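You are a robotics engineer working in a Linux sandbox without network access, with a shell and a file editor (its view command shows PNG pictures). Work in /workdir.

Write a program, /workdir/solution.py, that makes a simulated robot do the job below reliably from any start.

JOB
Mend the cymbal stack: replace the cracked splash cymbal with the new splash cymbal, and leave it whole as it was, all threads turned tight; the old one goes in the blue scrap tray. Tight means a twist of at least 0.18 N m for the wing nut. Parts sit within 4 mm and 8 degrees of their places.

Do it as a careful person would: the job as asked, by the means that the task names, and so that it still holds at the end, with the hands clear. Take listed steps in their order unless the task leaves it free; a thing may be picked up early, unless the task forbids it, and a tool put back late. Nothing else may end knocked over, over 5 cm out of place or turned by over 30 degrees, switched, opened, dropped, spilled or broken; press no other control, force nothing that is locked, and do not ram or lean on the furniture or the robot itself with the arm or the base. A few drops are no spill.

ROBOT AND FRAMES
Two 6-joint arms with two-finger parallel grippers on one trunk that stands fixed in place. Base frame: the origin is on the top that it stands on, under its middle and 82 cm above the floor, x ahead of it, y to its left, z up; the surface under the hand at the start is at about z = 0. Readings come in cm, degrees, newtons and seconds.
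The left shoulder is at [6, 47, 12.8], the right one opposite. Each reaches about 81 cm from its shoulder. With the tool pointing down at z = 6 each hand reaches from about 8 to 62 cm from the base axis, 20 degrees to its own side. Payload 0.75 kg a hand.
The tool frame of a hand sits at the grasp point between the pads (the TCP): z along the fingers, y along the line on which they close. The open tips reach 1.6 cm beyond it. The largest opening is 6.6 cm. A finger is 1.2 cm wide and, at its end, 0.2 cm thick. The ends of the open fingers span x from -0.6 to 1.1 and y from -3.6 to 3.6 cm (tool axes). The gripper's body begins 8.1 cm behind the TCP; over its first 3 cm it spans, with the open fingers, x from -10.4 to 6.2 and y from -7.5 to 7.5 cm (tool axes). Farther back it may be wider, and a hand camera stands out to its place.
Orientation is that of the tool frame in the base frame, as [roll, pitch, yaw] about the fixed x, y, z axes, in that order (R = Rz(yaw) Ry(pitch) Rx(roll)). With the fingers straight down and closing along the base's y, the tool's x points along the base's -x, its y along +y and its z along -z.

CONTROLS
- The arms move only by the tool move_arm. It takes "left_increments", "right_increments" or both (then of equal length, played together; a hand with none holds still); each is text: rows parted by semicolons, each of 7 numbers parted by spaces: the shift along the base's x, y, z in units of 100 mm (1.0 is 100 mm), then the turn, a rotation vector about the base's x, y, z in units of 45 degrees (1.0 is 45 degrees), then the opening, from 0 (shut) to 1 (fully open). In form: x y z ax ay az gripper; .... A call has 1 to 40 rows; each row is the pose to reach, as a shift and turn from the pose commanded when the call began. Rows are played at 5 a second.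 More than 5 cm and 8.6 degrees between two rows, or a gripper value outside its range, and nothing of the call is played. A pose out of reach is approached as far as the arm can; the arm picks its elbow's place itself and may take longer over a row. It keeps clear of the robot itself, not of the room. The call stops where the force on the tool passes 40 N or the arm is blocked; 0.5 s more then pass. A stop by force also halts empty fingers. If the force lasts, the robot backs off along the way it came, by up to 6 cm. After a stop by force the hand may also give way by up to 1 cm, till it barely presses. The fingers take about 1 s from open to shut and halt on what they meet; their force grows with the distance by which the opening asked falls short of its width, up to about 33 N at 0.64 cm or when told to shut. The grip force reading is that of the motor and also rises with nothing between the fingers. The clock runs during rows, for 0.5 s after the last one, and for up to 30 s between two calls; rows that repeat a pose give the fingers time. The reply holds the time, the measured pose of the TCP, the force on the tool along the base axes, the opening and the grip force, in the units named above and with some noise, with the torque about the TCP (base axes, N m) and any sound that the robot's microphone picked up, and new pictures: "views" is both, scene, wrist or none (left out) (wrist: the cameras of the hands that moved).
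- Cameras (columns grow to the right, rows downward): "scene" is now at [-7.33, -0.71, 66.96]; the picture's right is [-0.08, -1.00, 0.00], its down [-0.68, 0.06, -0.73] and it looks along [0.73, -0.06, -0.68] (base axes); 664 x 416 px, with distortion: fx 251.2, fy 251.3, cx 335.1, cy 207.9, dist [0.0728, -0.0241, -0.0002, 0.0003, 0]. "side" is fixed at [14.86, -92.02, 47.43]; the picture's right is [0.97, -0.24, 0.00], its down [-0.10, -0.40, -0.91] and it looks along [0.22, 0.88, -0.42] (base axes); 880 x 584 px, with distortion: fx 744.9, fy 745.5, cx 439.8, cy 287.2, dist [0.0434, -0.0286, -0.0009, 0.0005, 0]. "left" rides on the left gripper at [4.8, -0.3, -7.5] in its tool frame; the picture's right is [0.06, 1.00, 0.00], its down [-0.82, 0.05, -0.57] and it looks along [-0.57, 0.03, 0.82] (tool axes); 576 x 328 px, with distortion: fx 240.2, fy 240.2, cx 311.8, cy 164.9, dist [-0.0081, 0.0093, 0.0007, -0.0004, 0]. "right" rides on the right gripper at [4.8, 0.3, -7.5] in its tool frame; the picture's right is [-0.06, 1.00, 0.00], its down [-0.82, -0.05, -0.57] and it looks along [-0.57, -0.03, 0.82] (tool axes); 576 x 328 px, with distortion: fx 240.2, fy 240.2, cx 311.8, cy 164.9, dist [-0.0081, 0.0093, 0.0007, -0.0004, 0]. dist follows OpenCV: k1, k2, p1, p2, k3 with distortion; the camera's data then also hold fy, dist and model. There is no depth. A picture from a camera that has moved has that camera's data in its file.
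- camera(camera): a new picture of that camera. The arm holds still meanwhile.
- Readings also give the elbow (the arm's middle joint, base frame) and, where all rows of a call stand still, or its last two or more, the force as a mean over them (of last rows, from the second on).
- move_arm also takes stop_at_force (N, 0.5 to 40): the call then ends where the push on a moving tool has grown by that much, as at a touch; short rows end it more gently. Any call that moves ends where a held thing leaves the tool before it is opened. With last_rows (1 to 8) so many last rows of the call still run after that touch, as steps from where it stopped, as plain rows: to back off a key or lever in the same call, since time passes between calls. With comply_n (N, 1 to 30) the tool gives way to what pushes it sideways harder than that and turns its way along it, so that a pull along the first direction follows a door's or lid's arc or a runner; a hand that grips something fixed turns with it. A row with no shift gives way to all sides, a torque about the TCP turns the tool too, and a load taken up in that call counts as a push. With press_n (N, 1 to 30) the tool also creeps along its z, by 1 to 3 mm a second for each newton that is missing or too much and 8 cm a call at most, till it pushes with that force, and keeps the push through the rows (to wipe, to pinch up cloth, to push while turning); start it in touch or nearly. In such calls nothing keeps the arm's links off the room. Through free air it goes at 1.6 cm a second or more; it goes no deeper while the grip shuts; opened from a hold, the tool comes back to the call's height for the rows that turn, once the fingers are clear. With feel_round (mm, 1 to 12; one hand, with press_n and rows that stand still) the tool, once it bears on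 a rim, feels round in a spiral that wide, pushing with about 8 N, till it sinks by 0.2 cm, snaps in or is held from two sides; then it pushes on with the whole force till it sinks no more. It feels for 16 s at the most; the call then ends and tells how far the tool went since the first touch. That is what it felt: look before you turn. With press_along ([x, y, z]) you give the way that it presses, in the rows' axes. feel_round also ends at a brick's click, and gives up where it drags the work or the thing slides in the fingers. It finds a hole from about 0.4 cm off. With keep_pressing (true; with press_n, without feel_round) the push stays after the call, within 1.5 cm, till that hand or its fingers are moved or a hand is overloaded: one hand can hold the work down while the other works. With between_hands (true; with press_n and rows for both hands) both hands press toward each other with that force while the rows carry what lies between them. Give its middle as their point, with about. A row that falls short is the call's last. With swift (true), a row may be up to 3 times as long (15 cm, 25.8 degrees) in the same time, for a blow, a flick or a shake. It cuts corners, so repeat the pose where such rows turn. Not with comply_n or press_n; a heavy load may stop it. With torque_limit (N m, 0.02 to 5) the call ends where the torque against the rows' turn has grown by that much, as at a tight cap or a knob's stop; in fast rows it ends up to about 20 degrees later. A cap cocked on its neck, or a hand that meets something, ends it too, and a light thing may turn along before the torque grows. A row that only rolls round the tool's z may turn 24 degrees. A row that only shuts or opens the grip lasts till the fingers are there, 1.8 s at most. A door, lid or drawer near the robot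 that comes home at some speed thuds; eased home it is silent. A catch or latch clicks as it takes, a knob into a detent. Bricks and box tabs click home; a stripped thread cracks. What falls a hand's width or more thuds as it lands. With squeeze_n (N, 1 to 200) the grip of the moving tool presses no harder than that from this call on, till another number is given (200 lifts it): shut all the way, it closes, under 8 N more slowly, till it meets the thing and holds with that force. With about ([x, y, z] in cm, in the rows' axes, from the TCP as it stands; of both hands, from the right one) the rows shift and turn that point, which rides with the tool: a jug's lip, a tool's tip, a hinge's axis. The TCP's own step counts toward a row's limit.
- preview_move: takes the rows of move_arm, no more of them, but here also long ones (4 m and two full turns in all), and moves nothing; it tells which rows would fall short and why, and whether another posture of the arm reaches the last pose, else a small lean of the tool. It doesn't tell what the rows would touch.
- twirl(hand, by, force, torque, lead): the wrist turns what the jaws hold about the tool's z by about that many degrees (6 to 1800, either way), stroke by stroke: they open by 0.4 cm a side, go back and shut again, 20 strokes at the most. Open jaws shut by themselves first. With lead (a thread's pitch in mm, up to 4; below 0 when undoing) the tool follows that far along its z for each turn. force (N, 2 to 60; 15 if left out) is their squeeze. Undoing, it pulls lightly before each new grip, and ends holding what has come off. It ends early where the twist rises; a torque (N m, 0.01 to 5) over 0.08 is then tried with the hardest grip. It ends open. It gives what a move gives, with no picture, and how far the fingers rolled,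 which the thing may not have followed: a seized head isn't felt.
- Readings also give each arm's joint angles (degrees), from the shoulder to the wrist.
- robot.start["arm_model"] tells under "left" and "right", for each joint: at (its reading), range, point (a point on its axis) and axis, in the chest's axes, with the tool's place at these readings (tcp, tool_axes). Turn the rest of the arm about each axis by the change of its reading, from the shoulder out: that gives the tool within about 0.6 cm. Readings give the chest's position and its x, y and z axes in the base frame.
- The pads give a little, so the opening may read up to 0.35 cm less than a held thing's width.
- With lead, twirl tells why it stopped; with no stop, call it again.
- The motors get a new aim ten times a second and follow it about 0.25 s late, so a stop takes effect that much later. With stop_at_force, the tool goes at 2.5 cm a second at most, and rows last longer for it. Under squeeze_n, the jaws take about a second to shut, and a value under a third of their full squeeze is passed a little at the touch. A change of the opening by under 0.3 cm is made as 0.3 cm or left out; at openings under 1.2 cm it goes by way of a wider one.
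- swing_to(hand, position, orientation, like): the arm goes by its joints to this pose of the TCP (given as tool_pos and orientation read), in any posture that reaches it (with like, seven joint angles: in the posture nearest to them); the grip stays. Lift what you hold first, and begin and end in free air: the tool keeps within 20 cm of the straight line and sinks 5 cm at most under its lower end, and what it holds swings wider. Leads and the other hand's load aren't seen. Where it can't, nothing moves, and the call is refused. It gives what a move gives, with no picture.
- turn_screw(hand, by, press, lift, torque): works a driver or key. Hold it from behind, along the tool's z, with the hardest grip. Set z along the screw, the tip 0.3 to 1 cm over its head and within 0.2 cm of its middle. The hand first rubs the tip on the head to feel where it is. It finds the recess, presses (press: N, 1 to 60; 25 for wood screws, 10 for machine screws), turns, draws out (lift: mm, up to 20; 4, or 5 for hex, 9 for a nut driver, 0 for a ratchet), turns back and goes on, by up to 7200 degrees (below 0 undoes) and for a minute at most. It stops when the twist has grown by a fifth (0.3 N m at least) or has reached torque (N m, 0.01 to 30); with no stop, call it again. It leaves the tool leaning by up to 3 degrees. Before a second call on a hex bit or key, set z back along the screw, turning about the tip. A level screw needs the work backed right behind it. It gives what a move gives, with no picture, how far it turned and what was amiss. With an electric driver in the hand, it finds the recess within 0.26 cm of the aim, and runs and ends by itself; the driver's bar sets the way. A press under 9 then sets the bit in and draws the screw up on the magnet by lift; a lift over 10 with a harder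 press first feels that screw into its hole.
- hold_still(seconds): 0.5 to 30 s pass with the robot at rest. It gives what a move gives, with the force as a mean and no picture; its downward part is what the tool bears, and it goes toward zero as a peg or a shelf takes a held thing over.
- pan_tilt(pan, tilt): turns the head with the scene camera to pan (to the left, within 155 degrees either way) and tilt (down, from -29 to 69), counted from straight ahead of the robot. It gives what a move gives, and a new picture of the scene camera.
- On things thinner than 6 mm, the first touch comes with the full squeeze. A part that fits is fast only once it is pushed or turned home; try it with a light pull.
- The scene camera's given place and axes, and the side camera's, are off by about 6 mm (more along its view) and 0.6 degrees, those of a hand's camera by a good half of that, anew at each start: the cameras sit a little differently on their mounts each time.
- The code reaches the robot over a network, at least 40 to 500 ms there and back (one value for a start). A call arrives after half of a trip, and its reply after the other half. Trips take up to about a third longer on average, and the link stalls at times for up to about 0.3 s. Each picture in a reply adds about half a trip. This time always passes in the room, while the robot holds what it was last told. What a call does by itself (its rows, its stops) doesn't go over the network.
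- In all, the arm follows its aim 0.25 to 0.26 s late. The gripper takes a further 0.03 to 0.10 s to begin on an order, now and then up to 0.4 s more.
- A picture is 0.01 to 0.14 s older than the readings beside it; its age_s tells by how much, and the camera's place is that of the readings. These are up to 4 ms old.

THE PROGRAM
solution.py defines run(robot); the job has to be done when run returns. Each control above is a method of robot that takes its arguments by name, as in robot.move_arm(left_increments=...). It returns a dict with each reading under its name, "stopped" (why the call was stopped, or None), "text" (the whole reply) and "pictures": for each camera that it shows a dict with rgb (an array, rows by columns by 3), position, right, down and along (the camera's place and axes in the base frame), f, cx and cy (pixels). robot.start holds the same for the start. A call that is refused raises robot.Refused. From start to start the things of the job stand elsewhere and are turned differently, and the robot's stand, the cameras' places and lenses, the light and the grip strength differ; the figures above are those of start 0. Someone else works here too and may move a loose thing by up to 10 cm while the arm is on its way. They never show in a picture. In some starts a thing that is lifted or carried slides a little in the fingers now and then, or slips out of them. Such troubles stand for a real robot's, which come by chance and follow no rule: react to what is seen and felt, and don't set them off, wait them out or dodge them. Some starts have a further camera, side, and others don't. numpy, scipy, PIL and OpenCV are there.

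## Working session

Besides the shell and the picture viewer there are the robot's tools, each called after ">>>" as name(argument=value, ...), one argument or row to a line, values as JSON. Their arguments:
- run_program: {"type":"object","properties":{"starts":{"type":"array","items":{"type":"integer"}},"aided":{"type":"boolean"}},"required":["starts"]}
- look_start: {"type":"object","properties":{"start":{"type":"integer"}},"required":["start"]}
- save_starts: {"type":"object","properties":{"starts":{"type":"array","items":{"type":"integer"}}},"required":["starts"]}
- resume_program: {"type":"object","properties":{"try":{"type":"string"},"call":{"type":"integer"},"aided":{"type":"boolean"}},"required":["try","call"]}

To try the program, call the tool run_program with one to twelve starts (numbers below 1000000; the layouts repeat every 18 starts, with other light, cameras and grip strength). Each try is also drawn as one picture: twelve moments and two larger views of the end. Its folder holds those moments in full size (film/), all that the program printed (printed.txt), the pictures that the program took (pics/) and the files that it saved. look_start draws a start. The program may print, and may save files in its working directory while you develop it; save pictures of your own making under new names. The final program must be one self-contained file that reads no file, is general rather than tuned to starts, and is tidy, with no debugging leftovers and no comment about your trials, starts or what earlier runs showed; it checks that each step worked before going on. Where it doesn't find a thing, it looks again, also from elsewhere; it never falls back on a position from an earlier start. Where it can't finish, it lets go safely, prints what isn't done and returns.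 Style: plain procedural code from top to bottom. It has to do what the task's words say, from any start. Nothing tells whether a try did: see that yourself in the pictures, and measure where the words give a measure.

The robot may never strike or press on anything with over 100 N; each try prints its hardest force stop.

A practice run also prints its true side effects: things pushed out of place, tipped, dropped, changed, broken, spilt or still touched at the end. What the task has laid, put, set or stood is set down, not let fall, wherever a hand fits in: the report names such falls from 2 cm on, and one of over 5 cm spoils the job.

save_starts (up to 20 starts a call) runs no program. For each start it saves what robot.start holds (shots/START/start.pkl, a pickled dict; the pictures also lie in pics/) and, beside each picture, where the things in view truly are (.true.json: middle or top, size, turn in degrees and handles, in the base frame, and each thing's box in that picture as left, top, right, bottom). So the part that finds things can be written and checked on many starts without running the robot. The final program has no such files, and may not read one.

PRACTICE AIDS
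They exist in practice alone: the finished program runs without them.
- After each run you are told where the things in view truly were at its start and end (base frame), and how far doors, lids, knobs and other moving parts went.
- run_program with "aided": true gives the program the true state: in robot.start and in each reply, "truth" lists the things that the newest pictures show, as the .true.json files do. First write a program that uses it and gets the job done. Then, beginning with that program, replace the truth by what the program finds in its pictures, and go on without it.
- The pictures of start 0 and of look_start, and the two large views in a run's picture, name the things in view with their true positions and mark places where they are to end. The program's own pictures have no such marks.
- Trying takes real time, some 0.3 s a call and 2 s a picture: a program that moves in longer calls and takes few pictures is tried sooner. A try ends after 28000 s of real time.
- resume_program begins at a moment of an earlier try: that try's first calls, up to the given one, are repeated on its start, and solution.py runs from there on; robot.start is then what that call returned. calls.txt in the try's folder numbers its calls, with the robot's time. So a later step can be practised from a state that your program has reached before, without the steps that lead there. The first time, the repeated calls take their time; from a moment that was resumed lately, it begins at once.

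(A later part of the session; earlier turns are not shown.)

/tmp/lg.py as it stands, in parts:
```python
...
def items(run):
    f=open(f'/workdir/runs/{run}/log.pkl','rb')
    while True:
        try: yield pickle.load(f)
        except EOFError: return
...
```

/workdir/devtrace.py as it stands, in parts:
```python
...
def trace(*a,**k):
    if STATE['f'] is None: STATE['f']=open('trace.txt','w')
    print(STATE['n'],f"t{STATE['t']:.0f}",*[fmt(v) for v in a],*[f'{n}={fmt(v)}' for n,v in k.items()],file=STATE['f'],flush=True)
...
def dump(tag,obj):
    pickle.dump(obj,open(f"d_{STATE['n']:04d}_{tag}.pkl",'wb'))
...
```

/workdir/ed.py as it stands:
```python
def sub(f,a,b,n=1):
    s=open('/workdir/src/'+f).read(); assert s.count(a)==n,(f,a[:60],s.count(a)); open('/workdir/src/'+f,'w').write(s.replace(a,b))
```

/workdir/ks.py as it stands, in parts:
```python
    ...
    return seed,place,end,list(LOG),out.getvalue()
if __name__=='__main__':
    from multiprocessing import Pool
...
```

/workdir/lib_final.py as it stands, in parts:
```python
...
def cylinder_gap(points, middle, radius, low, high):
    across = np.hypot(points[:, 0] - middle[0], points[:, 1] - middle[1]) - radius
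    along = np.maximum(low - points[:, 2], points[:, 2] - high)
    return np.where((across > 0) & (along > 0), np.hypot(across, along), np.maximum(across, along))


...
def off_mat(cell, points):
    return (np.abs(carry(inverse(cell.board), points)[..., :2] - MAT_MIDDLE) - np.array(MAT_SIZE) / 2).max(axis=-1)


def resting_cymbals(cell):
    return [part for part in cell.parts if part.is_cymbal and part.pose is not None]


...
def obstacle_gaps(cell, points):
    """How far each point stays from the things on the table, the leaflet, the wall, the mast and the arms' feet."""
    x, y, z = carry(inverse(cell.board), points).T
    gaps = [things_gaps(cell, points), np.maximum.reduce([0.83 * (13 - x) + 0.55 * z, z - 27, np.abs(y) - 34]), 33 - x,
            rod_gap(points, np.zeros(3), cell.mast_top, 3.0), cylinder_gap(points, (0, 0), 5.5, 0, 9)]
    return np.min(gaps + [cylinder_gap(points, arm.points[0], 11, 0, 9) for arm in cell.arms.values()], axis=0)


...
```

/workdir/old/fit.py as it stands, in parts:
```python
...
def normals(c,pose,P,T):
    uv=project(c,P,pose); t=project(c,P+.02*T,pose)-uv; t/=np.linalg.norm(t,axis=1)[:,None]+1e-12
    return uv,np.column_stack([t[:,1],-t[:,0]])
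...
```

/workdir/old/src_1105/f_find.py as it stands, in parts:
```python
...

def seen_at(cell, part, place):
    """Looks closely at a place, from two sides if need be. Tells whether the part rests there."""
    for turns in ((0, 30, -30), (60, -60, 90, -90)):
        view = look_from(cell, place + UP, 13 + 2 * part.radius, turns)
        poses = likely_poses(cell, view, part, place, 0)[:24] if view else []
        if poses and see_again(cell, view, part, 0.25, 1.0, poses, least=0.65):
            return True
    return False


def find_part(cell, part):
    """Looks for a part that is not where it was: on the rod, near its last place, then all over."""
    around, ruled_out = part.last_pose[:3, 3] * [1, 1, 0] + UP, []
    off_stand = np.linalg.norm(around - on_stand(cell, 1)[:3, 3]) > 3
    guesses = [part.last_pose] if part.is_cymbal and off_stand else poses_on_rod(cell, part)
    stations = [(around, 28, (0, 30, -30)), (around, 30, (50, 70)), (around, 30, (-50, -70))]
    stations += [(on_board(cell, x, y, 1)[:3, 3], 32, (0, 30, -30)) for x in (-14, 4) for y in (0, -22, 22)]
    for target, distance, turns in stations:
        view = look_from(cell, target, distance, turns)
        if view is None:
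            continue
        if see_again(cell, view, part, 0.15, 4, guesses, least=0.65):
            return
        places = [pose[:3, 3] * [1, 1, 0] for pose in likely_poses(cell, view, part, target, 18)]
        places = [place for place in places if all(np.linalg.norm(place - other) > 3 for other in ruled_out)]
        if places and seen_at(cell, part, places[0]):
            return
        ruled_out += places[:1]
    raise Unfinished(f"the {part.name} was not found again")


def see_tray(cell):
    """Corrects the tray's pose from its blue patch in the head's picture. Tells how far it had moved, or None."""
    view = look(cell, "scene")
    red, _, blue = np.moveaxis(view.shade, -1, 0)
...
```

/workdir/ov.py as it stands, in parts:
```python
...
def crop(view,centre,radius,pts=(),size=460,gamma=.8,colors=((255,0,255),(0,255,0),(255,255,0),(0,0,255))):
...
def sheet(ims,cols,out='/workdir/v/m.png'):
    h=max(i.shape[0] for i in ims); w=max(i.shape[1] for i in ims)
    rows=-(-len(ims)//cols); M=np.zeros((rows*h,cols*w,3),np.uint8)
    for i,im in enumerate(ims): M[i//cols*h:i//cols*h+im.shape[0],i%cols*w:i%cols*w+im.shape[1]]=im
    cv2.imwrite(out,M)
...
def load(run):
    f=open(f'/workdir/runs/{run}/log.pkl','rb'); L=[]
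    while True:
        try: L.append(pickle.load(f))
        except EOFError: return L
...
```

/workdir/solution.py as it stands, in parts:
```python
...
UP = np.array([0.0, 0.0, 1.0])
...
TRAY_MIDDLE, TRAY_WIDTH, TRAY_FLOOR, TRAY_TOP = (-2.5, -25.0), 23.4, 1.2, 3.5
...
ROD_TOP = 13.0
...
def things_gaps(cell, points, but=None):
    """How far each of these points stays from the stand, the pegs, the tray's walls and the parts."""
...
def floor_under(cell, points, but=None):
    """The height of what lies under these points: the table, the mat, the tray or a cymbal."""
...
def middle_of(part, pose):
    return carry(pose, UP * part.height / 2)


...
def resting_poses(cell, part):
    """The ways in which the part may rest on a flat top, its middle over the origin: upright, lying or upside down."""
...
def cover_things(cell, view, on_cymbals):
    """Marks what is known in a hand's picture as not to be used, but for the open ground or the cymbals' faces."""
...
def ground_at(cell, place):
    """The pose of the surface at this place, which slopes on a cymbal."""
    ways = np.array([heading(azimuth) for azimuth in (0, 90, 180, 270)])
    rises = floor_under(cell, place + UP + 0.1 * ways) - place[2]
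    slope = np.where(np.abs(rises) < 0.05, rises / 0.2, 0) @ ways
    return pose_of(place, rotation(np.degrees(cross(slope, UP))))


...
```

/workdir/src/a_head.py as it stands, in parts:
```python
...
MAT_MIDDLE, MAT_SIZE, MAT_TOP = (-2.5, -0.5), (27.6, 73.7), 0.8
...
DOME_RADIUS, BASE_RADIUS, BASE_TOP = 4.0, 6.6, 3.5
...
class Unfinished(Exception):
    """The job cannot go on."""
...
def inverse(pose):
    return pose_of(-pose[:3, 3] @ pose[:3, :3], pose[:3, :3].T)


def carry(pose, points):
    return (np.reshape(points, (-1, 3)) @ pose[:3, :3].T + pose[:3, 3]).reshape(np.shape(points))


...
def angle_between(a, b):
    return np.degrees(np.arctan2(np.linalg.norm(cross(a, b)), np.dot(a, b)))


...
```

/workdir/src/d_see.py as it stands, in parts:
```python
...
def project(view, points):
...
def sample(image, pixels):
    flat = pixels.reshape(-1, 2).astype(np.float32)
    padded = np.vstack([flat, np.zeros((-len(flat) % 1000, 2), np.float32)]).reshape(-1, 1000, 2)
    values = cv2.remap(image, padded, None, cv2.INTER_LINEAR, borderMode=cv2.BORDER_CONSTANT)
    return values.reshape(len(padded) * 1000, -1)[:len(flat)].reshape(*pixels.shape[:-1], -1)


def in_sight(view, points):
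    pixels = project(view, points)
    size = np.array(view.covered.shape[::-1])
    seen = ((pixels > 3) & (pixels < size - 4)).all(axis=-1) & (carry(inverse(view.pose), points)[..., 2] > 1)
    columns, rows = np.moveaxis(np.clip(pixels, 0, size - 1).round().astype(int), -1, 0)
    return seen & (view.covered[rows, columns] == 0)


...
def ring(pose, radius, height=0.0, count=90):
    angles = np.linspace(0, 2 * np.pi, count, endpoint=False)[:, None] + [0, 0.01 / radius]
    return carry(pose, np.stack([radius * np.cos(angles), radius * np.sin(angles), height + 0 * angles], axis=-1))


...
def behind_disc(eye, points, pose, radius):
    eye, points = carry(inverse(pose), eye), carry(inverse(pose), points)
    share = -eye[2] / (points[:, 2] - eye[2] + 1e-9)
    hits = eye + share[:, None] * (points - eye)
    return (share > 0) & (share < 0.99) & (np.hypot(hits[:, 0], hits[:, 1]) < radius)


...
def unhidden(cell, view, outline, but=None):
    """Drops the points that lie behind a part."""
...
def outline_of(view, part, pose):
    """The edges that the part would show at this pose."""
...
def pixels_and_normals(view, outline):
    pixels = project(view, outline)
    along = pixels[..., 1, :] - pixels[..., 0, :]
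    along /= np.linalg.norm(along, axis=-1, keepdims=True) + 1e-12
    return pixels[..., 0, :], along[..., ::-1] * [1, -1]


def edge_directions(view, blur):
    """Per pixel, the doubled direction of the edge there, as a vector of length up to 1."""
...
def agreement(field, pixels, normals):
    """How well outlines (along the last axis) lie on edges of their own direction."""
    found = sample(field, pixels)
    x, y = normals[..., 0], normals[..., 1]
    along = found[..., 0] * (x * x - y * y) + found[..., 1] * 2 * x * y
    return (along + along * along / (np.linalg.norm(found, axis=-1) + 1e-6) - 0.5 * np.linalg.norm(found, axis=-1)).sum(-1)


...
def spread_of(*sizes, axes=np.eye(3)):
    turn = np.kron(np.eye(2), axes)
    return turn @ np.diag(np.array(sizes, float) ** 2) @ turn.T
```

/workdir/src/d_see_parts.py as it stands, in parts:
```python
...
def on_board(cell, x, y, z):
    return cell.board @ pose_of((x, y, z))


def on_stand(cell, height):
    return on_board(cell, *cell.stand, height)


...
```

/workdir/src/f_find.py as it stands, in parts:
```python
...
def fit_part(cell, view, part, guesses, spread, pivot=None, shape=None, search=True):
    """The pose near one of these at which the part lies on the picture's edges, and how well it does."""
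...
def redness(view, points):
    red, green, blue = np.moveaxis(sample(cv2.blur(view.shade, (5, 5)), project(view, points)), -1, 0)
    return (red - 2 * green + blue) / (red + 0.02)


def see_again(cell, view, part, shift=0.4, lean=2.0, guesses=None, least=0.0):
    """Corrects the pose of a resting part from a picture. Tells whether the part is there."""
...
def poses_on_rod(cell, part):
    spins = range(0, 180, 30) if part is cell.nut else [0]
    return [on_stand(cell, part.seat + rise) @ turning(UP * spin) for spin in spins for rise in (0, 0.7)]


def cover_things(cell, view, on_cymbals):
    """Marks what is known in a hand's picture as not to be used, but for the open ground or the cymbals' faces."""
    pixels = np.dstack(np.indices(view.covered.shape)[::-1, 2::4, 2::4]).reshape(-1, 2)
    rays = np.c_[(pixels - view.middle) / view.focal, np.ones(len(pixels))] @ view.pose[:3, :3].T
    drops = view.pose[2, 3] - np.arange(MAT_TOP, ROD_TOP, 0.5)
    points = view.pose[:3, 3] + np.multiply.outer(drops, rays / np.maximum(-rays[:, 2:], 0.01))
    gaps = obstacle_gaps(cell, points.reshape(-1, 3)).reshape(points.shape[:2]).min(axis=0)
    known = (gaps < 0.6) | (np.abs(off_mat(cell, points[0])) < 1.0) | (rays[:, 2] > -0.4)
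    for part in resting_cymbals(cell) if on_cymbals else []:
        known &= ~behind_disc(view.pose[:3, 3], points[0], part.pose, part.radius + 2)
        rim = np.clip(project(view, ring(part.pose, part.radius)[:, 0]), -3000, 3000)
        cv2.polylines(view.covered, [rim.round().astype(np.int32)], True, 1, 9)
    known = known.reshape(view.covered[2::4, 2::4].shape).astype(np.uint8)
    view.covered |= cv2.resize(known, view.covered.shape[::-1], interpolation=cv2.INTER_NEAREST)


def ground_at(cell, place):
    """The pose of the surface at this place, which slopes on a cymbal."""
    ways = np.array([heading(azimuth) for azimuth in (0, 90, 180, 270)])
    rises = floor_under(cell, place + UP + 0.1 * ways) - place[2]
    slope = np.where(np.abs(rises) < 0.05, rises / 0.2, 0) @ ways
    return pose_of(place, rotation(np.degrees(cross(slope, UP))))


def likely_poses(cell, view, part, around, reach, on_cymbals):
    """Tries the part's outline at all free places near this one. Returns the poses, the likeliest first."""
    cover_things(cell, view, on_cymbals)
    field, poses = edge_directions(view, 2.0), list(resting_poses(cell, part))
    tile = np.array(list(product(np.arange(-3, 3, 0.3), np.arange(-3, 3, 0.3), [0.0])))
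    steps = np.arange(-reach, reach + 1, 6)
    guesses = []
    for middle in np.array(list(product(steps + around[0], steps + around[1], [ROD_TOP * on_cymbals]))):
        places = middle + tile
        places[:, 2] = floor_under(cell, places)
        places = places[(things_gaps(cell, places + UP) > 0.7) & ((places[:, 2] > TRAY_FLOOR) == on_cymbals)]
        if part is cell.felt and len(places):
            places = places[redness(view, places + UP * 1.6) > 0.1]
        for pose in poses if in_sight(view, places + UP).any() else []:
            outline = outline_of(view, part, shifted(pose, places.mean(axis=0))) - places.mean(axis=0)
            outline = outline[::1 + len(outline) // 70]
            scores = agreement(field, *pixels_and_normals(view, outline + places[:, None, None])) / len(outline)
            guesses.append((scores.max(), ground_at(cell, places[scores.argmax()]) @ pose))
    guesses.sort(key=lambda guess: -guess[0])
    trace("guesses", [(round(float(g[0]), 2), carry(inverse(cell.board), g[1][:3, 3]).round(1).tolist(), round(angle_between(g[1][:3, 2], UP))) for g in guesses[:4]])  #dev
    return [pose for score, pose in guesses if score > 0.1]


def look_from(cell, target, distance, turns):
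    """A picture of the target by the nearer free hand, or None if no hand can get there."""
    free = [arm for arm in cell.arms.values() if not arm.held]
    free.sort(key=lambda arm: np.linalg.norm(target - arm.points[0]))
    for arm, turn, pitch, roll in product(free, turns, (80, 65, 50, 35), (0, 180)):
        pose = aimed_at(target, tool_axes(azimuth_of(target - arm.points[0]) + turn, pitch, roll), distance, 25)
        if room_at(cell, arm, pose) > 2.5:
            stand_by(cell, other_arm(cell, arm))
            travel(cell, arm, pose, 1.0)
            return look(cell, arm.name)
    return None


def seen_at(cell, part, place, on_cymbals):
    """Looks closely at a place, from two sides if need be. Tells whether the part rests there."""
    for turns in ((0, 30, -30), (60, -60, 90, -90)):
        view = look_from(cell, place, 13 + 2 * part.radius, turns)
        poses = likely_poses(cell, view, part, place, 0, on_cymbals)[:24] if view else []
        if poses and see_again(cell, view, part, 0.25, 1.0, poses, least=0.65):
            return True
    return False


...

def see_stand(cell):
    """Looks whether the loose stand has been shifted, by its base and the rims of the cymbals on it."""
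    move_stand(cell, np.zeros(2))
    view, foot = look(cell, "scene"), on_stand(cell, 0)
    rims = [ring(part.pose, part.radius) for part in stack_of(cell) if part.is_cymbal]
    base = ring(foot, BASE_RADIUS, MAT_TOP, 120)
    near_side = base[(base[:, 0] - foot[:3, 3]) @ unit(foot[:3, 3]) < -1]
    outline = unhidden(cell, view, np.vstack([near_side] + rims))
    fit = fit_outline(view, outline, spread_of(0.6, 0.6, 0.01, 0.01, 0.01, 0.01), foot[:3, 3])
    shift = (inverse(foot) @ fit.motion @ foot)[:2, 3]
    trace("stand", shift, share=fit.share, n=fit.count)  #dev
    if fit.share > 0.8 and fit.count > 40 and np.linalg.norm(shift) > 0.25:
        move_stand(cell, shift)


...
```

```bash
cd /workdir && python - <<'EOF'
from ed import sub
sub('d_see.py','''    found = sample(field, pixels)
    x, y = normals[..., 0], normals[..., 1]
    along = found[..., 0] * (x * x - y * y) + found[..., 1] * 2 * x * y
    return (along + along * along / (np.linalg.norm(found, axis=-1) + 1e-6) - 0.5 * np.linalg.norm(found, axis=-1)).sum(-1)
''','''    (a, b), (x, y) = np.moveaxis(sample(field, pixels), -1, 0), np.moveaxis(normals, -1, 0)
    along, strength = a * (x * x - y * y) + b * 2 * x * y, np.sqrt(a * a + b * b)
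    return (along + along * along / (strength + 1e-6) - 0.5 * strength).sum(-1)
''')
EOF
./mk; cat > /tmp/nf.py <<'EOF'
import sys,os,copy,time; sys.path.insert(0,'/workdir'); os.chdir('/tmp')
from ov import *
import solution as S
S.note=lambda *a,**k:None; S.trace=lambda *a,**k:None
def nuts():
    for run,n,cell,v,part,true,t in pickle.load(open('/tmp/nut.pkl','rb')):
        v=copy.copy(v); v.shade=v.shade.astype(np.float32)/255; v.light=v.shade**2.2
        vis=bool(in_sight(v,true)) and len(unhidden(cell,v,true[None,None]))>0
        yield run[:3]+run[9:]+':%d'%n,cell,v,part,true,t,vis,np.linalg.norm(true-v.pose[:3,3])
def guesses_in(cell, view, part, on_cymbals, far=42, least=0.12, log=None):
    view=copy.copy(view); view.covered=view.covered.copy()
    cover_things(cell, view, on_cymbals)
    field, poses = edge_directions(view, 2.0), list(resting_poses(cell, part))
    busy = cv2.blur(np.linalg.norm(field, axis=2), (25, 25))
    tile = np.array(list(product(np.arange(-3, 3, 0.3), np.arange(-3, 3, 0.3), [0.0])))
    steps = np.arange(-42, 43, 6); guesses = []
    for middle in np.array(list(product(steps + view.pose[0, 3], steps + view.pose[1, 3], [ROD_TOP * on_cymbals]))):
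        places = middle + tile
        places[:, 2] = floor_under(cell, places)
        places = places[in_sight(view, places + UP) & (np.linalg.norm(places - view.pose[:3, 3], axis=1) < far)]
        if not len(places): continue
        places = places[(things_gaps(cell, places + UP) > 0.7) & ((places[:, 2] > TRAY_FLOOR) == on_cymbals)
                        & (sample(busy, project(view, places + UP))[:, 0] > least)]
        for pose in poses if len(places) else []:
            ground = ground_at(cell, places[len(places)//2])
            outline = outline_of(view, part, ground @ pose)
            outline = outline[::1 + len(outline) // 70]
            pixels = project(view, outline[:, 0] + places[:, None] - ground[:3, 3])
            scores = agreement(field, pixels, pixels_and_normals(view, outline)[1]) / len(outline)
            guesses.append((scores.max(), ground_at(cell, places[scores.argmax()]) @ pose, view, on_cymbals))
    if log is not None: log.append(busy)
    return guesses
if __name__=='__main__':
  k=int(sys.argv[1]); out=[]
  for i,(tag,cell,v,part,true,t,vis,d) in enumerate(nuts()):
    if i%2!=k or not vis or d>38: continue
    t0=time.time(); log=[]
    G=sorted(guesses_in(cell,v,part,False,log=log)+guesses_in(cell,v,part,True,log=log),key=lambda g:-g[0])
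    places=[];rank=None;best=None
    for g in G:
        p=middle_of(part,g[1]); e=np.linalg.norm(p-true)
        if e<0.8 and best is None: best=g[0]
        if all(np.linalg.norm(p-q)>3 for q,_ in places):
            places.append((p,g))
            if rank is None and e<4: rank=len(places)
    busy=sample(log[int(true[2]>5)],project(v,true)[None])[0,0]
    print(tag,'d%.0f tilt%d'%(d,t['tilt']),'busy %.2f'%busy,'true %.2f'%(best or 0),'rank',rank,' '.join('%.2f%s/e%.0f'%(g[0],'GC'[g[3]],np.linalg.norm(p-true)) for p,g in places[:3]),'%.0fs'%(time.time()-t0),flush=True)
EOF
(python /tmp/nf.py 0 > /tmp/o0 2>&1 & python /tmp/nf.py 1 > /tmp/o1 2>&1; wait); cat /tmp/o0 /tmp/o1 | sort
```

```text
05715:146 d23 tilt40 busy 0.00 true 0.00 rank None 0.36G/e16 0.32G/e25 0.32C/e12 4s
05717:150 d23 tilt38 busy 0.00 true 0.00 rank None 0.41C/e10 0.32C/e12 0.31C/e11 5s
05717:216 d23 tilt38 busy 0.00 true 0.00 rank None 0.36C/e11 0.34C/e11 0.32C/e12 4s
065114:153 d23 tilt180 busy 0.65 true 0.43 rank 1 0.43G/e1 0.33G/e3 0.33G/e6 3s
065114:155 d31 tilt180 busy 0.50 true 0.26 rank 2 0.44C/e14 0.41G/e3 0.40G/e20 4s
065114:157 d27 tilt180 busy 0.68 true 0.48 rank 1 0.48G/e1 0.45G/e6 0.36G/e15 5s
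065122:286 d28 tilt0 busy 0.81 true 0.62 rank 1 0.62G/e0 0.52G/e3 0.35G/e19 5s
067127:303 d31 tilt0 busy 0.62 true 0.62 rank 1 0.67G/e3 0.62G/e0 0.57C/e10 5s
068114:155 d16 tilt180 busy 0.59 true 0.72 rank 1 0.78G/e2 0.41G/e2 0.36G/e6 4s
068114:317 d27 tilt180 busy 0.74 true 0.93 rank 1 0.93G/e2 0.52G/e4 0.37G/e11 6s
068114:319 d17 tilt180 busy 0.47 true 0.84 rank 1 0.90G/e2 0.36G/e3 0.30G/e5 5s
068114:361 d18 tilt114 busy 0.88 true 0.59 rank 1 0.59G/e0 0.35G/e4 0.33G/e5 5s
068114:397 d27 tilt114 busy 0.90 true 0.63 rank 1 0.63G/e0 0.42G/e4 0.36G/e14 6s
068114:399 d17 tilt114 busy 0.89 true 0.55 rank 1 0.55G/e0 0.43G/e4 0.30G/e11 6s
069136:301 d18 tilt0 busy 0.36 true 0.51 rank 1 0.56G/e4 0.51G/e0 0.28C/e9 3s
069137:153 d27 tilt0 busy 0.81 true 0.57 rank 1 0.57G/e1 0.35G/e10 0.34G/e8 5s
069137:155 d18 tilt0 busy 0.91 true 0.71 rank 1 0.71G/e0 0.34G/e3 0.26G/e23 5s
069138:159 d27 tilt114 busy 0.55 true 0.33 rank 2 0.41C/e7 0.40G/e2 0.36C/e10 6s
069138:162 d17 tilt114 busy 0.85 true 0.59 rank 1 0.59G/e0 0.24G/e13 0.24G/e10 4s
069138:307 d27 tilt114 busy 0.91 true 0.65 rank 1 0.65G/e0 0.36G/e14 0.34G/e5 5s
069138:309 d18 tilt114 busy 0.90 true 0.60 rank 1 0.60G/e0 0.33G/e4 0.32G/e8 6s
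069138:320 d28 tilt114 busy 0.87 true 0.69 rank 1 0.69G/e0 0.53G/e13 0.43G/e5 8s
069138:322 d18 tilt114 busy 0.90 true 0.62 rank 1 0.62G/e1 0.44G/e4 0.26G/e10 5s
069140:154 d32 tilt11 busy 0.05 true 0.00 rank 20 0.40G/e10 0.32G/e12 0.31G/e24 4s
069140:161 d17 tilt11 busy 0.45 true 0.52 rank 1 0.52C/e0 0.33C/e4 0.26G/e11 4s
069140:169 d31 tilt11 busy 0.65 true 0.42 rank 6 0.62G/e19 0.61C/e4 0.53G/e17 6s
069140:177 d27 tilt11 busy 0.51 true 0.23 rank 7 0.48G/e23 0.48G/e12 0.47G/e28 6s
069140:188 d17 tilt11 busy 0.07 true 0.00 rank 20 0.45C/e15 0.44G/e11 0.34G/e11 4s
069140:190 d16 tilt11 busy 0.43 true 0.46 rank 1 0.46C/e0 0.34G/e12 0.34C/e7 3s
069140:196 d24 tilt11 busy 0.08 true 0.20 rank 10 0.39C/e12 0.36C/e10 0.35G/e14 5s
069140:207 d23 tilt11 busy 0.03 true 0.00 rank 4 0.34C/e12 0.26C/e8 0.26C/e14 4s
069143:157 d33 tilt0 busy 0.75 true 0.50 rank 1 0.50G/e0 0.37G/e4 0.36G/e5 4s
069143:160 d18 tilt0 busy 0.97 true 0.65 rank 1 0.65G/e0 0.50G/e4 0.43C/e5 4s
069143:340 d25 tilt0 busy 0.00 true 0.00 rank 21 0.22G/e11 0.21G/e23 0.21G/e20 5s
069143:346 d28 tilt0 busy 0.43 true 0.41 rank 2 0.55C/e18 0.41G/e0 0.41G/e8 6s
069143:348 d16 tilt0 busy 0.54 true 0.39 rank 1 0.39G/e0 0.29G/e12 0.29C/e13 4s
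069143:350 d28 tilt0 busy 0.89 true 0.64 rank 1 0.64G/e0 0.57C/e17 0.56G/e18 8s
069143:352 d17 tilt0 busy 0.90 true 0.39 rank 1 0.39G/e0 0.26G/e11 0.26G/e13 6s
069144:274 d32 tilt0 busy 0.73 true 0.61 rank 2 0.64G/e4 0.61G/e0 0.60C/e24 6s
069144:276 d19 tilt0 busy 0.59 true 0.51 rank 1 0.51G/e0 0.34G/e5 0.27G/e4 3s
069145:158 d29 tilt114 busy 0.88 true 0.58 rank 1 0.63G/e4 0.58G/e0 0.47C/e15 5s
069145:160 d18 tilt114 busy 0.83 true 0.60 rank 1 0.60G/e0 0.53G/e3 0.28G/e9 4s
069145:301 d28 tilt114 busy 0.91 true 0.61 rank 1 0.61G/e0 0.36G/e5 0.34G/e8 6s
069145:303 d18 tilt114 busy 0.90 true 0.63 rank 1 0.63G/e0 0.34G/e10 0.33G/e4 6s
070144:274 d33 tilt0 busy 0.74 true 0.63 rank 1 0.63G/e0 0.54C/e24 0.53G/e5 6s
070144:276 d20 tilt0 busy 0.85 true 0.63 rank 1 0.63G/e0 0.45G/e4 0.27G/e3 4s
070144:279 d19 tilt0 busy 0.26 true 0.45 rank 1 0.47G/e1 0.34C/e18 0.32C/e17 6s
070144:287 d32 tilt0 busy 0.41 true 0.43 rank 3 0.52G/e13 0.45G/e8 0.43G/e2 6s
070144:289 d21 tilt0 busy 0.88 true 0.57 rank 1 0.57G/e0 0.50G/e4 0.32G/e5 5s
070144:291 d19 tilt0 busy 0.56 true 0.54 rank 3 0.70G/e12 0.60C/e6 0.54G/e0 4s
070144:299 d31 tilt0 busy 0.59 true 0.56 rank 3 0.68G/e8 0.63G/e6 0.56G/e0 6s
070144:303 d25 tilt0 busy 0.45 true 0.34 rank 2 0.36G/e8 0.35G/e4 0.34G/e0 4s
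070144:306 d30 tilt0 busy 0.23 true 0.45 rank 5 0.77C/e23 0.77G/e10 0.57C/e11 4s
070144:312 d29 tilt0 busy 0.77 true 0.66 rank 1 0.66G/e0 0.56G/e4 0.49G/e7 6s
070144:314 d18 tilt0 busy 0.82 true 0.65 rank 2 0.73G/e10 0.65G/e0 0.43G/e4 4s
071140:154 d33 tilt11 busy 0.06 true 0.00 rank None 0.41G/e10 0.36G/e23 0.31G/e12 4s
071140:157 d17 tilt11 busy 0.43 true 0.45 rank 1 0.45C/e0 0.41C/e3 0.35C/e5 4s
071140:159 d16 tilt11 busy 0.68 true 0.50 rank 1 0.50C/e0 0.32G/e11 0.27C/e5 3s
071140:161 d24 tilt11 busy 0.84 true 0.42 rank 2 0.67C/e5 0.42C/e0 0.38C/e10 5s
071140:163 d19 tilt11 busy 0.93 true 0.47 rank 2 0.58C/e5 0.47C/e0 0.35C/e6 4s
071140:165 d18 tilt11 busy 0.87 true 0.74 rank 1 0.74C/e0 0.54C/e23 0.46C/e4 4s
071140:178 d23 tilt11 busy 0.94 true 0.53 rank 2 0.54G/e15 0.53C/e3 0.52G/e24 5s
071140:181 d25 tilt11 busy 0.02 true 0.00 rank 10 0.36G/e16 0.27G/e16 0.26C/e8 3s
071140:183 d22 tilt11 busy 0.31 true 0.00 rank 3 0.45C/e12 0.37C/e10 0.34C/e2 5s
071140:185 d29 tilt11 busy 0.64 true 0.42 rank 9 0.58C/e8 0.57G/e14 0.55C/e5 6s
071140:194 d27 tilt11 busy 0.34 true 0.45 rank 3 0.72C/e7 0.46C/e5 0.45C/e1 4s
071140:196 d18 tilt11 busy 0.93 true 0.58 rank 2 0.61C/e5 0.58C/e0 0.38G/e25 3s
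071140:198 d17 tilt11 busy 0.81 true 0.47 rank 1 0.47C/e0 0.45C/e12 0.41C/e23 4s
071140:206 d20 tilt11 busy 0.47 true 0.42 rank 1 0.42C/e0 0.36G/e17 0.34C/e5 4s
071140:214 d17 tilt11 busy 0.49 true 0.34 rank 4 0.47G/e12 0.38G/e12 0.36C/e6 3s
071140:246 d27 tilt11 busy 0.78 true 0.45 rank 2 0.71C/e5 0.45C/e0 0.32C/e7 4s
071140:248 d19 tilt11 busy 0.94 true 0.36 rank 1 0.54C/e3 0.42C/e6 0.39C/e3 4s
073136:301 d19 tilt0 busy 0.45 true 0.48 rank 1 0.48G/e0 0.39G/e4 0.29C/e7 3s
```

```bash
cd /workdir && cat > /tmp/nf2.py <<'EOF'
import sys; sys.path.insert(0,'/tmp')
from nf import *
want='067127:303 069138:320 069140:169 069143:346 069143:350 069144:274 070144:287 070144:291 070144:299 070144:306 070144:314 071140:161 071140:194 071140:185 071140:178 071140:246'.split()
ims=[]
for tag,cell,v,part,true,t,vis,d in nuts():
    if tag not in want: continue
    G=sorted(guesses_in(cell,v,part,False)+guesses_in(cell,v,part,True),key=lambda g:-g[0]); places=[]
    for g in G:
        p=middle_of(part,g[1])
        if all(np.linalg.norm(p-q)>3 for q in places) and np.linalg.norm(p-true)>2:
            places.append(p); w=copy.copy(g[2]); w.shade=w.shade.copy(); w.shade[w.covered>0,2]+=.25
            im=crop(w,p,5,[outline_of(w,part,g[1])[::3]],200); cv2.putText(im,tag+' %.2f%s d%.0f'%(g[0],'GC'[g[3]],np.linalg.norm(p-v.pose[:3,3])),(2,10),0,.36,(0,255,255),1); ims.append(im)
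            if len(places)==2: break
sheet(ims,8)
EOF
python /tmp/nf2.py
```

```text
(no output)
```

View /workdir/v/m.png

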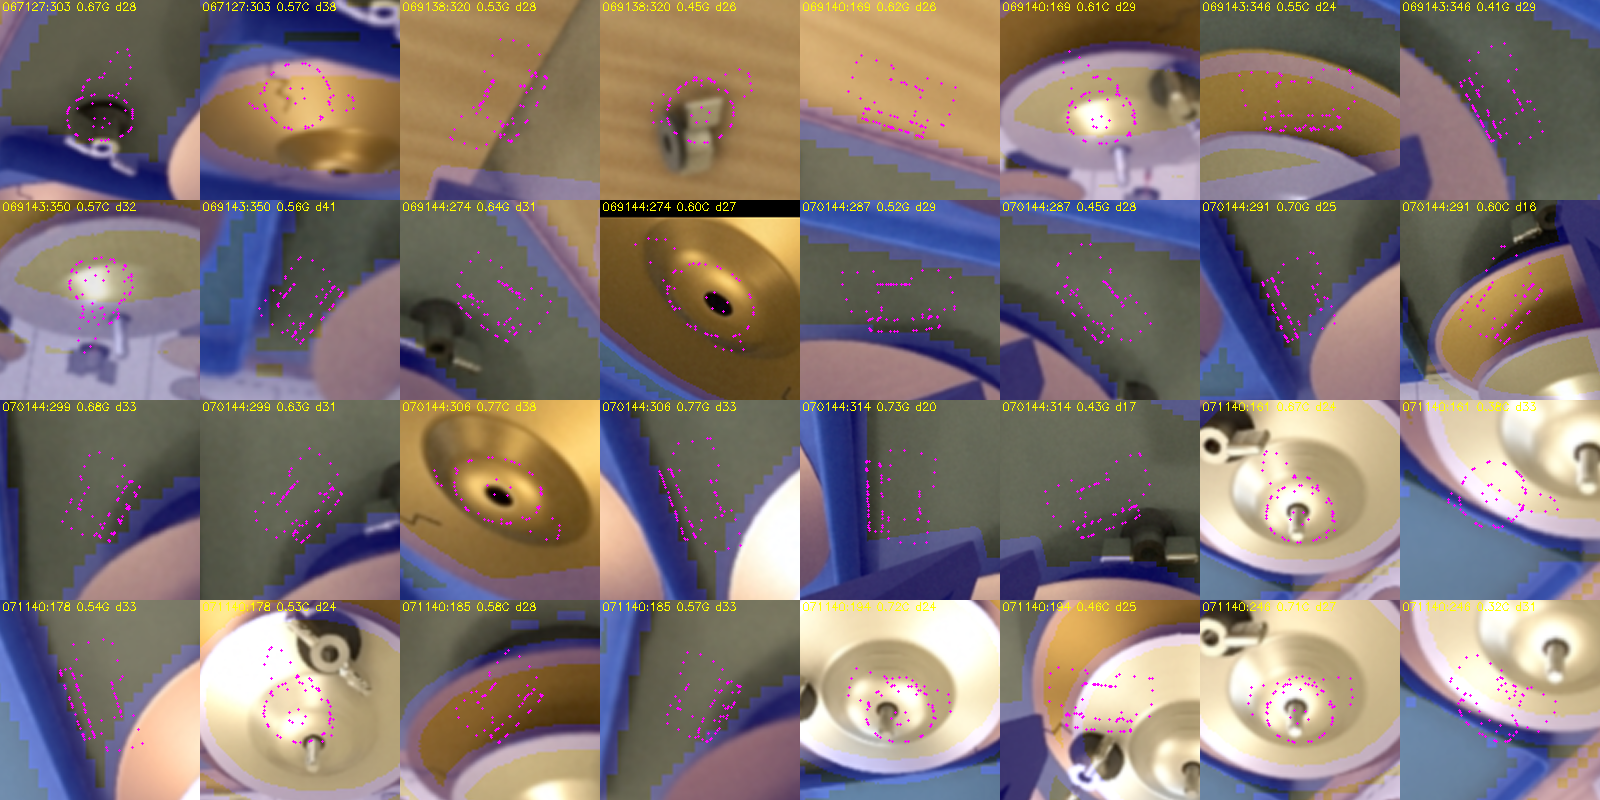

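```bash
cd /workdir && cat > /tmp/nf3.py <<'EOF'
import sys; sys.path.insert(0,'/tmp')
from nf import *
def dog(view, blur, wide, full):
    tone=np.log(view.shade+0.08)
    tone = cv2.GaussianBlur(tone, (0, 0), blur)-(cv2.GaussianBlur(tone, (0, 0), wide) if wide else 0)
    gx, gy = cv2.Sobel(tone, -1, 1, 0) / 8, cv2.Sobel(tone, -1, 0, 1) / 8
    energy = (gx * gx + gy * gy).sum(axis=2)
    gain = np.minimum(np.sqrt(energy) * blur / full, 1) / (energy + 1e-9) * (view.covered == 0)
    return np.dstack([(gx * gx - gy * gy).sum(axis=2) * gain, 2 * (gx * gy).sum(axis=2) * gain]).astype(np.float32)
def hp(f,s,k=1): return f-k*cv2.GaussianBlur(f,(0,0),s)
V={'base':lambda v:dog(v,2,0,.12),'b1.4':lambda v:dog(v,1.4,0,.12),'dog2':lambda v:dog(v,2,5,.08),'dog1.4':lambda v:dog(v,1.4,3.5,.08),'hp5':lambda v:hp(dog(v,2,0,.12),5),'hp1.4':lambda v:hp(dog(v,1.4,0,.1),4),'hp1.4.7':lambda v:hp(dog(v,1.4,0,.1),4,.7),'hp1':lambda v:hp(dog(v,1.0,0,.08),3)}
def multi(cell, view, part, on_cymbals, far=42, least=0.12):
    view=copy.copy(view); view.covered=view.covered.copy()
    cover_things(cell, view, on_cymbals)
    field, poses = edge_directions(view, 2.0), list(resting_poses(cell, part))
    F={k:f(view) for k,f in V.items()}
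    busy = cv2.blur(np.linalg.norm(field, axis=2), (25, 25))
    tile = np.array(list(product(np.arange(-3, 3, 0.3), np.arange(-3, 3, 0.3), [0.0])))
    steps = np.arange(-42, 43, 6); guesses = {k:[] for k in V}
    for middle in np.array(list(product(steps + view.pose[0, 3], steps + view.pose[1, 3], [ROD_TOP * on_cymbals]))):
        places = middle + tile
        places[:, 2] = floor_under(cell, places)
        places = places[in_sight(view, places + UP) & (np.linalg.norm(places - view.pose[:3, 3], axis=1) < far)]
        for o in resting_cymbals(cell): places=places[np.linalg.norm((places-o.pose[:3,3])[:,:2],axis=1)>DOME_RADIUS+.5]
        if not len(places): continue
        places = places[(things_gaps(cell, places + UP) > 0.7) & ((places[:, 2] > TRAY_FLOOR) == on_cymbals)
                        & (sample(busy, project(view, places + UP))[:, 0] > least)]
        if not len(places): continue
        ground = ground_at(cell, places[len(places)//2])
        for pose in poses:
            outline = outline_of(view, part, ground @ pose)
            outline = outline[::1 + len(outline) // 70]
            pixels = project(view, outline[:, 0] + places[:, None] - ground[:3, 3]); nn=pixels_and_normals(view, outline)[1]
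            for k in V:
                scores = agreement(F[k], pixels, nn) / len(outline)
                guesses[k].append((scores.max(), places[scores.argmax()]+pose[:3,3]+pose[:3,2]*1.35))
    return guesses
if __name__=='__main__':
  k=int(sys.argv[1]); out=[]
  for i,(tag,cell,v,part,true,t,vis,d) in enumerate([c for c in nuts() if c[6] and c[7]<38 and not c[0].startswith('057')]):
    if i%2!=k: continue
    A,B=multi(cell,v,part,False),multi(cell,v,part,True); row={}
    for name in V:
        G=A[name]+B[name]; s=np.array([g[0] for g in G]); e=np.linalg.norm(np.array([g[1] for g in G])-true,axis=1)
        row[name]=(s[e<1].max(initial=0),s[(e>=1)&(e<5)].max(initial=0),s[e>=5].max(initial=0.01))
    out.append((tag,d,row))
  pickle.dump(out,open(f'/tmp/o{k}.pkl','wb'))
EOF
(python /tmp/nf3.py 0 & python /tmp/nf3.py 1; wait); cat > /tmp/sum.py <<'EOF'
import pickle,numpy as np
O=pickle.load(open('/tmp/o0.pkl','rb'))+pickle.load(open('/tmp/o1.pkl','rb'))
O=[o for o in O if max(r[0] for r in o[2].values())>0]
for name in O[0][2]:
    R=np.array([o[2][name] for o in O]); q=np.log(np.maximum(R[:,0],.02)/R[:,2])
    print('%-8s'%name,len(R),'true>far',(R[:,0]>R[:,2]).sum(),'near>far',(R[:,:2].max(1)>R[:,2]).sum(),'true best',(R[:,0]>R[:,1:].max(1)).sum(),'ratio pct',np.exp(np.percentile(q,[10,25,50])).round(2),'true med %.2f far p50,90'%np.median(R[:,0]),np.percentile(R[:,2],[50,90]).round(2))
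EOF
python /tmp/sum.py
```

```text
base     65 true>far 49 near>far 49 true best 41 ratio pct [0.69 1.07 1.35] true med 0.52 far p50,90 [0.36 0.56]
b1.4     65 true>far 54 near>far 56 true best 49 ratio pct [0.8  1.23 1.7 ] true med 0.52 far p50,90 [0.31 0.45]
dog2     65 true>far 53 near>far 54 true best 48 ratio pct [0.66 1.11 1.39] true med 0.51 far p50,90 [0.34 0.5 ]
dog1.4   65 true>far 57 near>far 59 true best 53 ratio pct [0.93 1.39 1.75] true med 0.46 far p50,90 [0.25 0.41]
hp5      65 true>far 56 near>far 60 true best 41 ratio pct [0.89 1.22 1.58] true med 0.29 far p50,90 [0.18 0.28]
hp1.4    65 true>far 59 near>far 61 true best 49 ratio pct [1.09 1.38 1.67] true med 0.27 far p50,90 [0.16 0.24]
hp1.4.7  65 true>far 59 near>far 61 true best 51 ratio pct [1.06 1.38 1.77] true med 0.34 far p50,90 [0.19 0.3 ]
hp1      65 true>far 60 near>far 61 true best 50 ratio pct [1.1  1.33 1.71] true med 0.23 far p50,90 [0.14 0.19]
```

```bash
cd /workdir && python - <<'EOF'
import re
s=open('src/f_find.py').read()
a=s.index('def cover_things('); b=s.index('def ground_at(')
s=s[:a]+'''def strange_edges(cell, view, on_cymbals):
    """The sharp edges that a hand's picture shows on the open ground, or on the cymbals' faces."""
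    pixels = np.dstack(np.indices(view.covered.shape)[::-1, 2::4, 2::4]).reshape(-1, 2)
    rays = np.c_[(pixels - view.middle) / view.focal, np.ones(len(pixels))] @ view.pose[:3, :3].T
    drops = view.pose[2, 3] - np.arange(MAT_TOP, ROD_TOP, 0.5)
    points = view.pose[:3, 3] + np.multiply.outer(drops, rays / np.maximum(-rays[:, 2:], 0.01))
    gaps = obstacle_gaps(cell, points.reshape(-1, 3)).reshape(points.shape[:2]).min(axis=0)
    known = (gaps < 0.6) | (np.abs(off_mat(cell, points[0])) < 1.0) | (rays[:, 2] > -0.4)
    field = edge_directions(view, 1.4)
    field -= 0.7 * cv2.GaussianBlur(field, (0, 0), 4)
    for part in resting_cymbals(cell) if on_cymbals else []:
        known &= ~behind_disc(view.pose[:3, 3], points[0], part.pose, part.radius + 2)
        rim = np.clip(project(view, ring(part.pose, part.radius)[:, 0]), -3000, 3000)
        cv2.polylines(field, [rim.round().astype(np.int32)], True, (0, 0), 9)
    known = known.reshape(view.covered[2::4, 2::4].shape).astype(np.uint8)
    field[cv2.resize(known, view.covered.shape[::-1], interpolation=cv2.INTER_NEAREST) > 0] = 0
    return field


'''+s[b:]
a=s.index('def likely_poses('); b=s.index('def look_from(')
s=s[:a]+'''def telling_places(cell, view, part, field, on_cymbals, reach):
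    """Square by square, the free places within reach of the camera at which there is some sign of the part."""
    busy = cv2.blur(np.linalg.norm(field, axis=2), (25, 25))
    square = np.array(list(product(np.arange(0, 6, 0.3), np.arange(0, 6, 0.3), [0.0])))
    for x, y in product(range(-reach, reach, 6), repeat=2):
        places = square + [view.pose[0, 3] + x, view.pose[1, 3] + y, ROD_TOP * on_cymbals]
        places[:, 2] = floor_under(cell, places)
        fit = in_sight(view, places + UP) & (np.linalg.norm(places - view.pose[:3, 3], axis=1) < reach)
        fit &= (things_gaps(cell, places + UP) > 0.7) & ((places[:, 2] > TRAY_FLOOR) == on_cymbals)
        for other in resting_cymbals(cell):
            fit &= cylinder_gap(places, other.pose[:3, 3], DOME_RADIUS, 0, ROD_TOP) > 0.5
        if part is cell.felt:
            fit &= redness(view, places + UP * 1.6) > 0.1
        if part is cell.nut:
            fit &= sample(busy, project(view, places + UP))[:, 0] > 0.08
        if fit.any():
            yield places[fit]


def likely_poses(cell, view, part, reach):
    """Tries the part's outline all over a hand's picture. Returns the poses, the likeliest first."""
    guesses, poses = [], list(resting_poses(cell, part))
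    for on_cymbals in (False, True):
        field = strange_edges(cell, view, on_cymbals)
        for places in telling_places(cell, view, part, field, on_cymbals, reach):
            ground = ground_at(cell, places[len(places) // 2])
            for pose in poses:
                outline = outline_of(view, part, ground @ pose)
                outline = outline[::1 + len(outline) // 70]
                pixels = project(view, outline[:, 0] + places[:, None] - ground[:3, 3])
                scores = agreement(field, pixels, pixels_and_normals(view, outline)[1]) / len(outline)
                guesses.append((scores.max(), places[scores.argmax()], pose))
    guesses.sort(key=lambda guess: -guess[0])
    trace("guesses", [(round(float(g[0]), 2), carry(inverse(cell.board), g[1]).round(1).tolist(), round(angle_between(g[2][:3, 2], UP))) for g in guesses[:4]])  #dev
    return [ground_at(cell, place) @ pose for score, place, pose in guesses if score > 0.15]


'''+s[b:]
a=s.index('def seen_at('); b=s.index('def see_stand(')
s=s[:a]+'''def seen_at(cell, part, place):
    """Looks closely at a place, from two sides if need be. Tells whether the part rests there or nearby."""
    for turns in ((0, 30, -30), (60, -60, 90, -90)):
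        view = look_from(cell, place, 13 + 2 * part.radius, turns)
        poses = likely_poses(cell, view, part, 22 + 2 * int(part.radius))[:12] if view else []
        if poses and see_again(cell, view, part, 0.25, 1.0, poses, least=0.62):
            return True
    return False


def find_part(cell, part):
    """Looks for a part that is not where it was: on the rod, near its last place, on the cymbals, then all over."""
    around, tried = part.last_pose[:3, 3] * [1, 1, 0] + UP, []
    off_stand = np.linalg.norm(around - on_stand(cell, 1)[:3, 3]) > 3
    guesses = [part.last_pose] if part.is_cymbal and off_stand else poses_on_rod(cell, part)
    tops = [middle_of(other, other.pose) for other in resting_cymbals(cell)]
    tops.sort(key=lambda top: np.linalg.norm(top - around))
    grounds = [on_board(cell, x, y, 1)[:3, 3] for x in (-14, 4) for y in (0, -22, 22)]
    stations = list(product(((0, 30, -30), (50, 70), (-50, -70)), [around] + tops[:1]))
    for turns, target in stations + list(product([(0, 30, -30)], grounds + tops[1:])):
        view = look_from(cell, target, 29, turns)
        if view is None:
            continue
        if see_again(cell, view, part, 0.15, 4, guesses, least=0.65):
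            return
        places = [middle_of(part, pose) for pose in likely_poses(cell, view, part, 42)]
        places = [place for place in places if all(np.linalg.norm(place - other) > 3 for other in tried[-4:])]
        if places and seen_at(cell, part, places[0]):
            return
        tried += places[:1]
    raise Unfinished(f"the {part.name} was not found again")


'''+s[b:]
open('src/f_find.py','w').write(s)
EOF
./mk; cat > /tmp/nf4.py <<'EOF'
import sys; sys.path.insert(0,'/tmp')
from nf import *
k=int(sys.argv[1]); g=[]; S.trace=lambda *a,**k: a[0]=='guesses' and g.append(a[1])
for i,(tag,cell,v,part,true,t,vis,d) in enumerate(c for c in nuts() if not c[0].startswith('057')):
    if i%2!=k: continue
    t0=time.time(); P=S.likely_poses(cell,v,part,26)[:12]; kind='pos' if vis and d<23 else 'mid' if vis and d<27 else 'neg'
    if not P: print(kind,tag,'d%.0f'%d,'none',flush=True); continue
    fit=fit_part(cell,v,part,P,spread_of(.25,.25,.2,1,1,10))
    print(kind,tag,'d%.0f'%d,'s%.2f n%d'%(g[-1][0][0],len(P)),'share %.2f %3d e%.1f l%3d/%d'%(fit.share,fit.count,np.linalg.norm(middle_of(part,fit.pose)-true),angle_between(fit.pose[:3,2],UP),t['tilt']),'%.0fs'%(time.time()-t0),flush=True)
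EOF
(python /tmp/nf4.py 0 > /tmp/o0 2>&1 & python /tmp/nf4.py 1 > /tmp/o1 2>&1; wait); cat /tmp/o0 /tmp/o1 | sort | grep -v "neg.*none"; cat /tmp/o0 /tmp/o1 | grep -c "neg.*none"
```

```text
mid 065114:153 d23 s0.28 n12 share 0.73 127 e0.1 l177/180 12s
mid 068114:317 d27 s0.17 n1 share 0.28  58 e4.8 l117/180 2s
mid 069138:159 d27 s0.24 n6 share 0.41  90 e7.0 l126/114 5s
mid 069140:196 d24 s0.18 n8 share 0.74 133 e0.3 l 10/11 10s
mid 069140:207 d23 none
mid 069143:340 d25 none
mid 070144:303 d25 s0.30 n12 share 0.88 163 e0.2 l  0/0 8s
mid 071140:161 d24 s0.30 n12 share 0.85 166 e0.1 l 11/11 9s
mid 071140:178 d23 s0.45 n12 share 0.85 183 e0.1 l 12/11 8s
mid 071140:181 d25 none
mid 071140:246 d27 none
neg 065114:164 d32 s0.19 n4 share 0.28  50 e17.7 l101/180 7s
neg 065114:168 d47 s0.23 n6 share 0.35  63 e34.6 l169/180 8s
neg 065122:286 d28 s0.15 n1 share 0.47  98 e4.1 l115/0 4s
neg 068114:397 d27 s0.19 n7 share 0.47  88 e3.0 l177/114 6s
neg 069136:299 d24 s0.22 n5 share 0.29  61 e9.6 l116/0 6s
neg 069137:153 d27 s0.26 n11 share 0.54 104 e2.5 l176/0 10s
neg 069140:165 d27 s0.17 n1 share 0.45  77 e11.2 l127/11 2s
neg 069140:179 d24 s0.19 n7 share 0.47  44 e41.6 l177/11 9s
neg 069140:194 d22 s0.18 n3 share 0.37  69 e15.6 l115/11 5s
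neg 069140:198 d21 s0.24 n12 share 0.62  68 e1.3 l166/11 8s
neg 069140:211 d35 s0.19 n4 share 0.17  31 e21.9 l170/11 3s
neg 069140:213 d26 s0.20 n6 share 0.36  57 e11.3 l169/11 8s
neg 069143:342 d28 s0.19 n4 share 0.28  40 e30.5 l114/0 7s
neg 069143:344 d20 s0.25 n12 share 0.69 135 e29.1 l176/0 11s
neg 069143:346 d28 s0.16 n1 share 0.32  61 e15.4 l128/0 3s
neg 069144:274 d32 s0.26 n8 share 0.43  50 e23.5 l122/0 7s
neg 069145:158 d29 s0.17 n5 share 0.46  77 e14.8 l125/114 7s
neg 070144:274 d33 s0.19 n7 share 0.38  36 e21.7 l169/0 5s
neg 070144:281 d31 s0.21 n2 share 0.25  55 e10.0 l121/0 4s
neg 070144:285 d28 s0.16 n1 share 0.27  56 e18.1 l108/0 3s
neg 070144:287 d32 s0.17 n2 share 0.55  88 e18.4 l104/0 2s
neg 070144:293 d35 s0.15 n1 share 0.19  42 e12.6 l123/0 2s
neg 070144:297 d31 s0.19 n1 share 0.29  61 e15.7 l124/0 3s
neg 070144:301 d21 s0.20 n2 share 0.50 110 e13.3 l101/0 5s
neg 070144:306 d30 s0.23 n10 share 0.40  89 e5.7 l  4/0 6s
neg 070144:308 d26 s0.26 n12 share 0.58  71 e1.2 l178/0 10s
neg 070144:310 d28 s0.28 n4 share 0.58  98 e14.7 l104/0 6s
neg 071140:175 d12 s0.16 n1 share 0.53  59 e34.7 l113/11 3s
neg 071140:192 d14 s0.17 n1 share 0.33  73 e23.7 l116/11 4s
neg 071140:194 d27 s0.21 n7 share 0.36  80 e4.2 l122/11 3s
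neg 071140:218 d20 s0.18 n1 share 0.24  53 e15.8 l117/11 4s
neg 071140:224 d19 s0.18 n2 share 0.26  43 e23.0 l124/11 5s
neg 071140:244 d22 s0.22 n5 share 0.45  92 e11.1 l124/11 4s
neg 073136:299 d25 s0.24 n12 share 0.60  46 e0.7 l179/0 4s
pos 068114:155 d16 s0.52 n12 share 0.77 148 e0.0 l179/180 9s
pos 068114:319 d17 s0.53 n12 share 0.77 136 e0.1 l178/180 13s
pos 068114:361 d18 s0.33 n12 share 0.81 165 e0.3 l113/114 9s
pos 068114:399 d17 s0.31 n12 share 0.78 160 e0.3 l114/114 12s
pos 069136:301 d18 s0.31 n12 share 0.79 142 e0.2 l  1/0 10s
pos 069137:155 d18 s0.47 n12 share 0.80 149 e0.1 l  0/0 12s
pos 069138:162 d17 s0.33 n12 share 0.65 136 e0.2 l114/114 10s
pos 069138:309 d18 s0.31 n12 share 0.75 153 e0.2 l114/114 10s
pos 069138:322 d18 s0.33 n12 share 0.66 134 e0.5 l116/114 7s
pos 069140:161 d17 s0.41 n12 share 0.82 159 e0.1 l 10/11 10s
pos 069140:188 d17 s0.17 n5 share 0.46  57 e3.4 l171/11 6s
pos 069140:190 d16 s0.34 n12 share 0.78 139 e0.1 l 10/11 9s
pos 069143:160 d18 s0.31 n12 share 0.63 119 e0.1 l  0/0 7s
pos 069143:348 d16 s0.17 n4 share 0.84  92 e0.1 l  0/0 6s
pos 069143:352 d17 s0.27 n12 share 0.74 158 e0.1 l  0/0 10s
pos 069144:276 d19 s0.28 n12 share 0.74 144 e0.1 l  0/0 11s
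pos 069145:160 d18 s0.34 n12 share 0.78 169 e0.3 l113/114 11s
pos 069145:303 d18 s0.37 n12 share 0.77 160 e0.2 l114/114 14s
pos 070144:276 d20 s0.40 n12 share 0.73 139 e0.1 l  0/0 12s
pos 070144:279 d19 s0.25 n12 share 0.70 111 e0.2 l  0/0 9s
pos 070144:289 d21 s0.34 n12 share 0.74 140 e0.1 l  0/0 11s
pos 070144:291 d19 s0.35 n12 share 0.73  97 e0.2 l  1/0 7s
pos 070144:314 d18 s0.34 n12 share 0.69 131 e0.2 l  1/0 8s
pos 071140:157 d17 s0.33 n12 share 0.83 165 e0.2 l  9/11 9s
pos 071140:159 d16 s0.24 n12 share 0.88 162 e0.1 l 10/11 13s
pos 071140:163 d19 s0.44 n12 share 0.86 168 e0.1 l 11/11 13s
pos 071140:165 d18 s0.49 n12 share 0.82 189 e0.2 l 11/11 11s
pos 071140:183 d22 s0.36 n12 share 0.74 148 e0.1 l 11/11 9s
pos 071140:196 d18 s0.38 n12 share 0.78 171 e0.1 l 10/11 10s
pos 071140:198 d17 s0.28 n12 share 0.83 104 e0.1 l 11/11 5s
pos 071140:206 d20 s0.31 n12 share 0.82 162 e0.1 l 10/11 8s
pos 071140:214 d17 s0.22 n11 share 0.81 146 e0.1 l 10/11 8s
pos 071140:248 d19 s0.35 n12 share 0.83 160 e0.1 l 10/11 9s
pos 073136:301 d19 s0.34 n12 share 0.71 117 e0.2 l  0/0 10s
42
```

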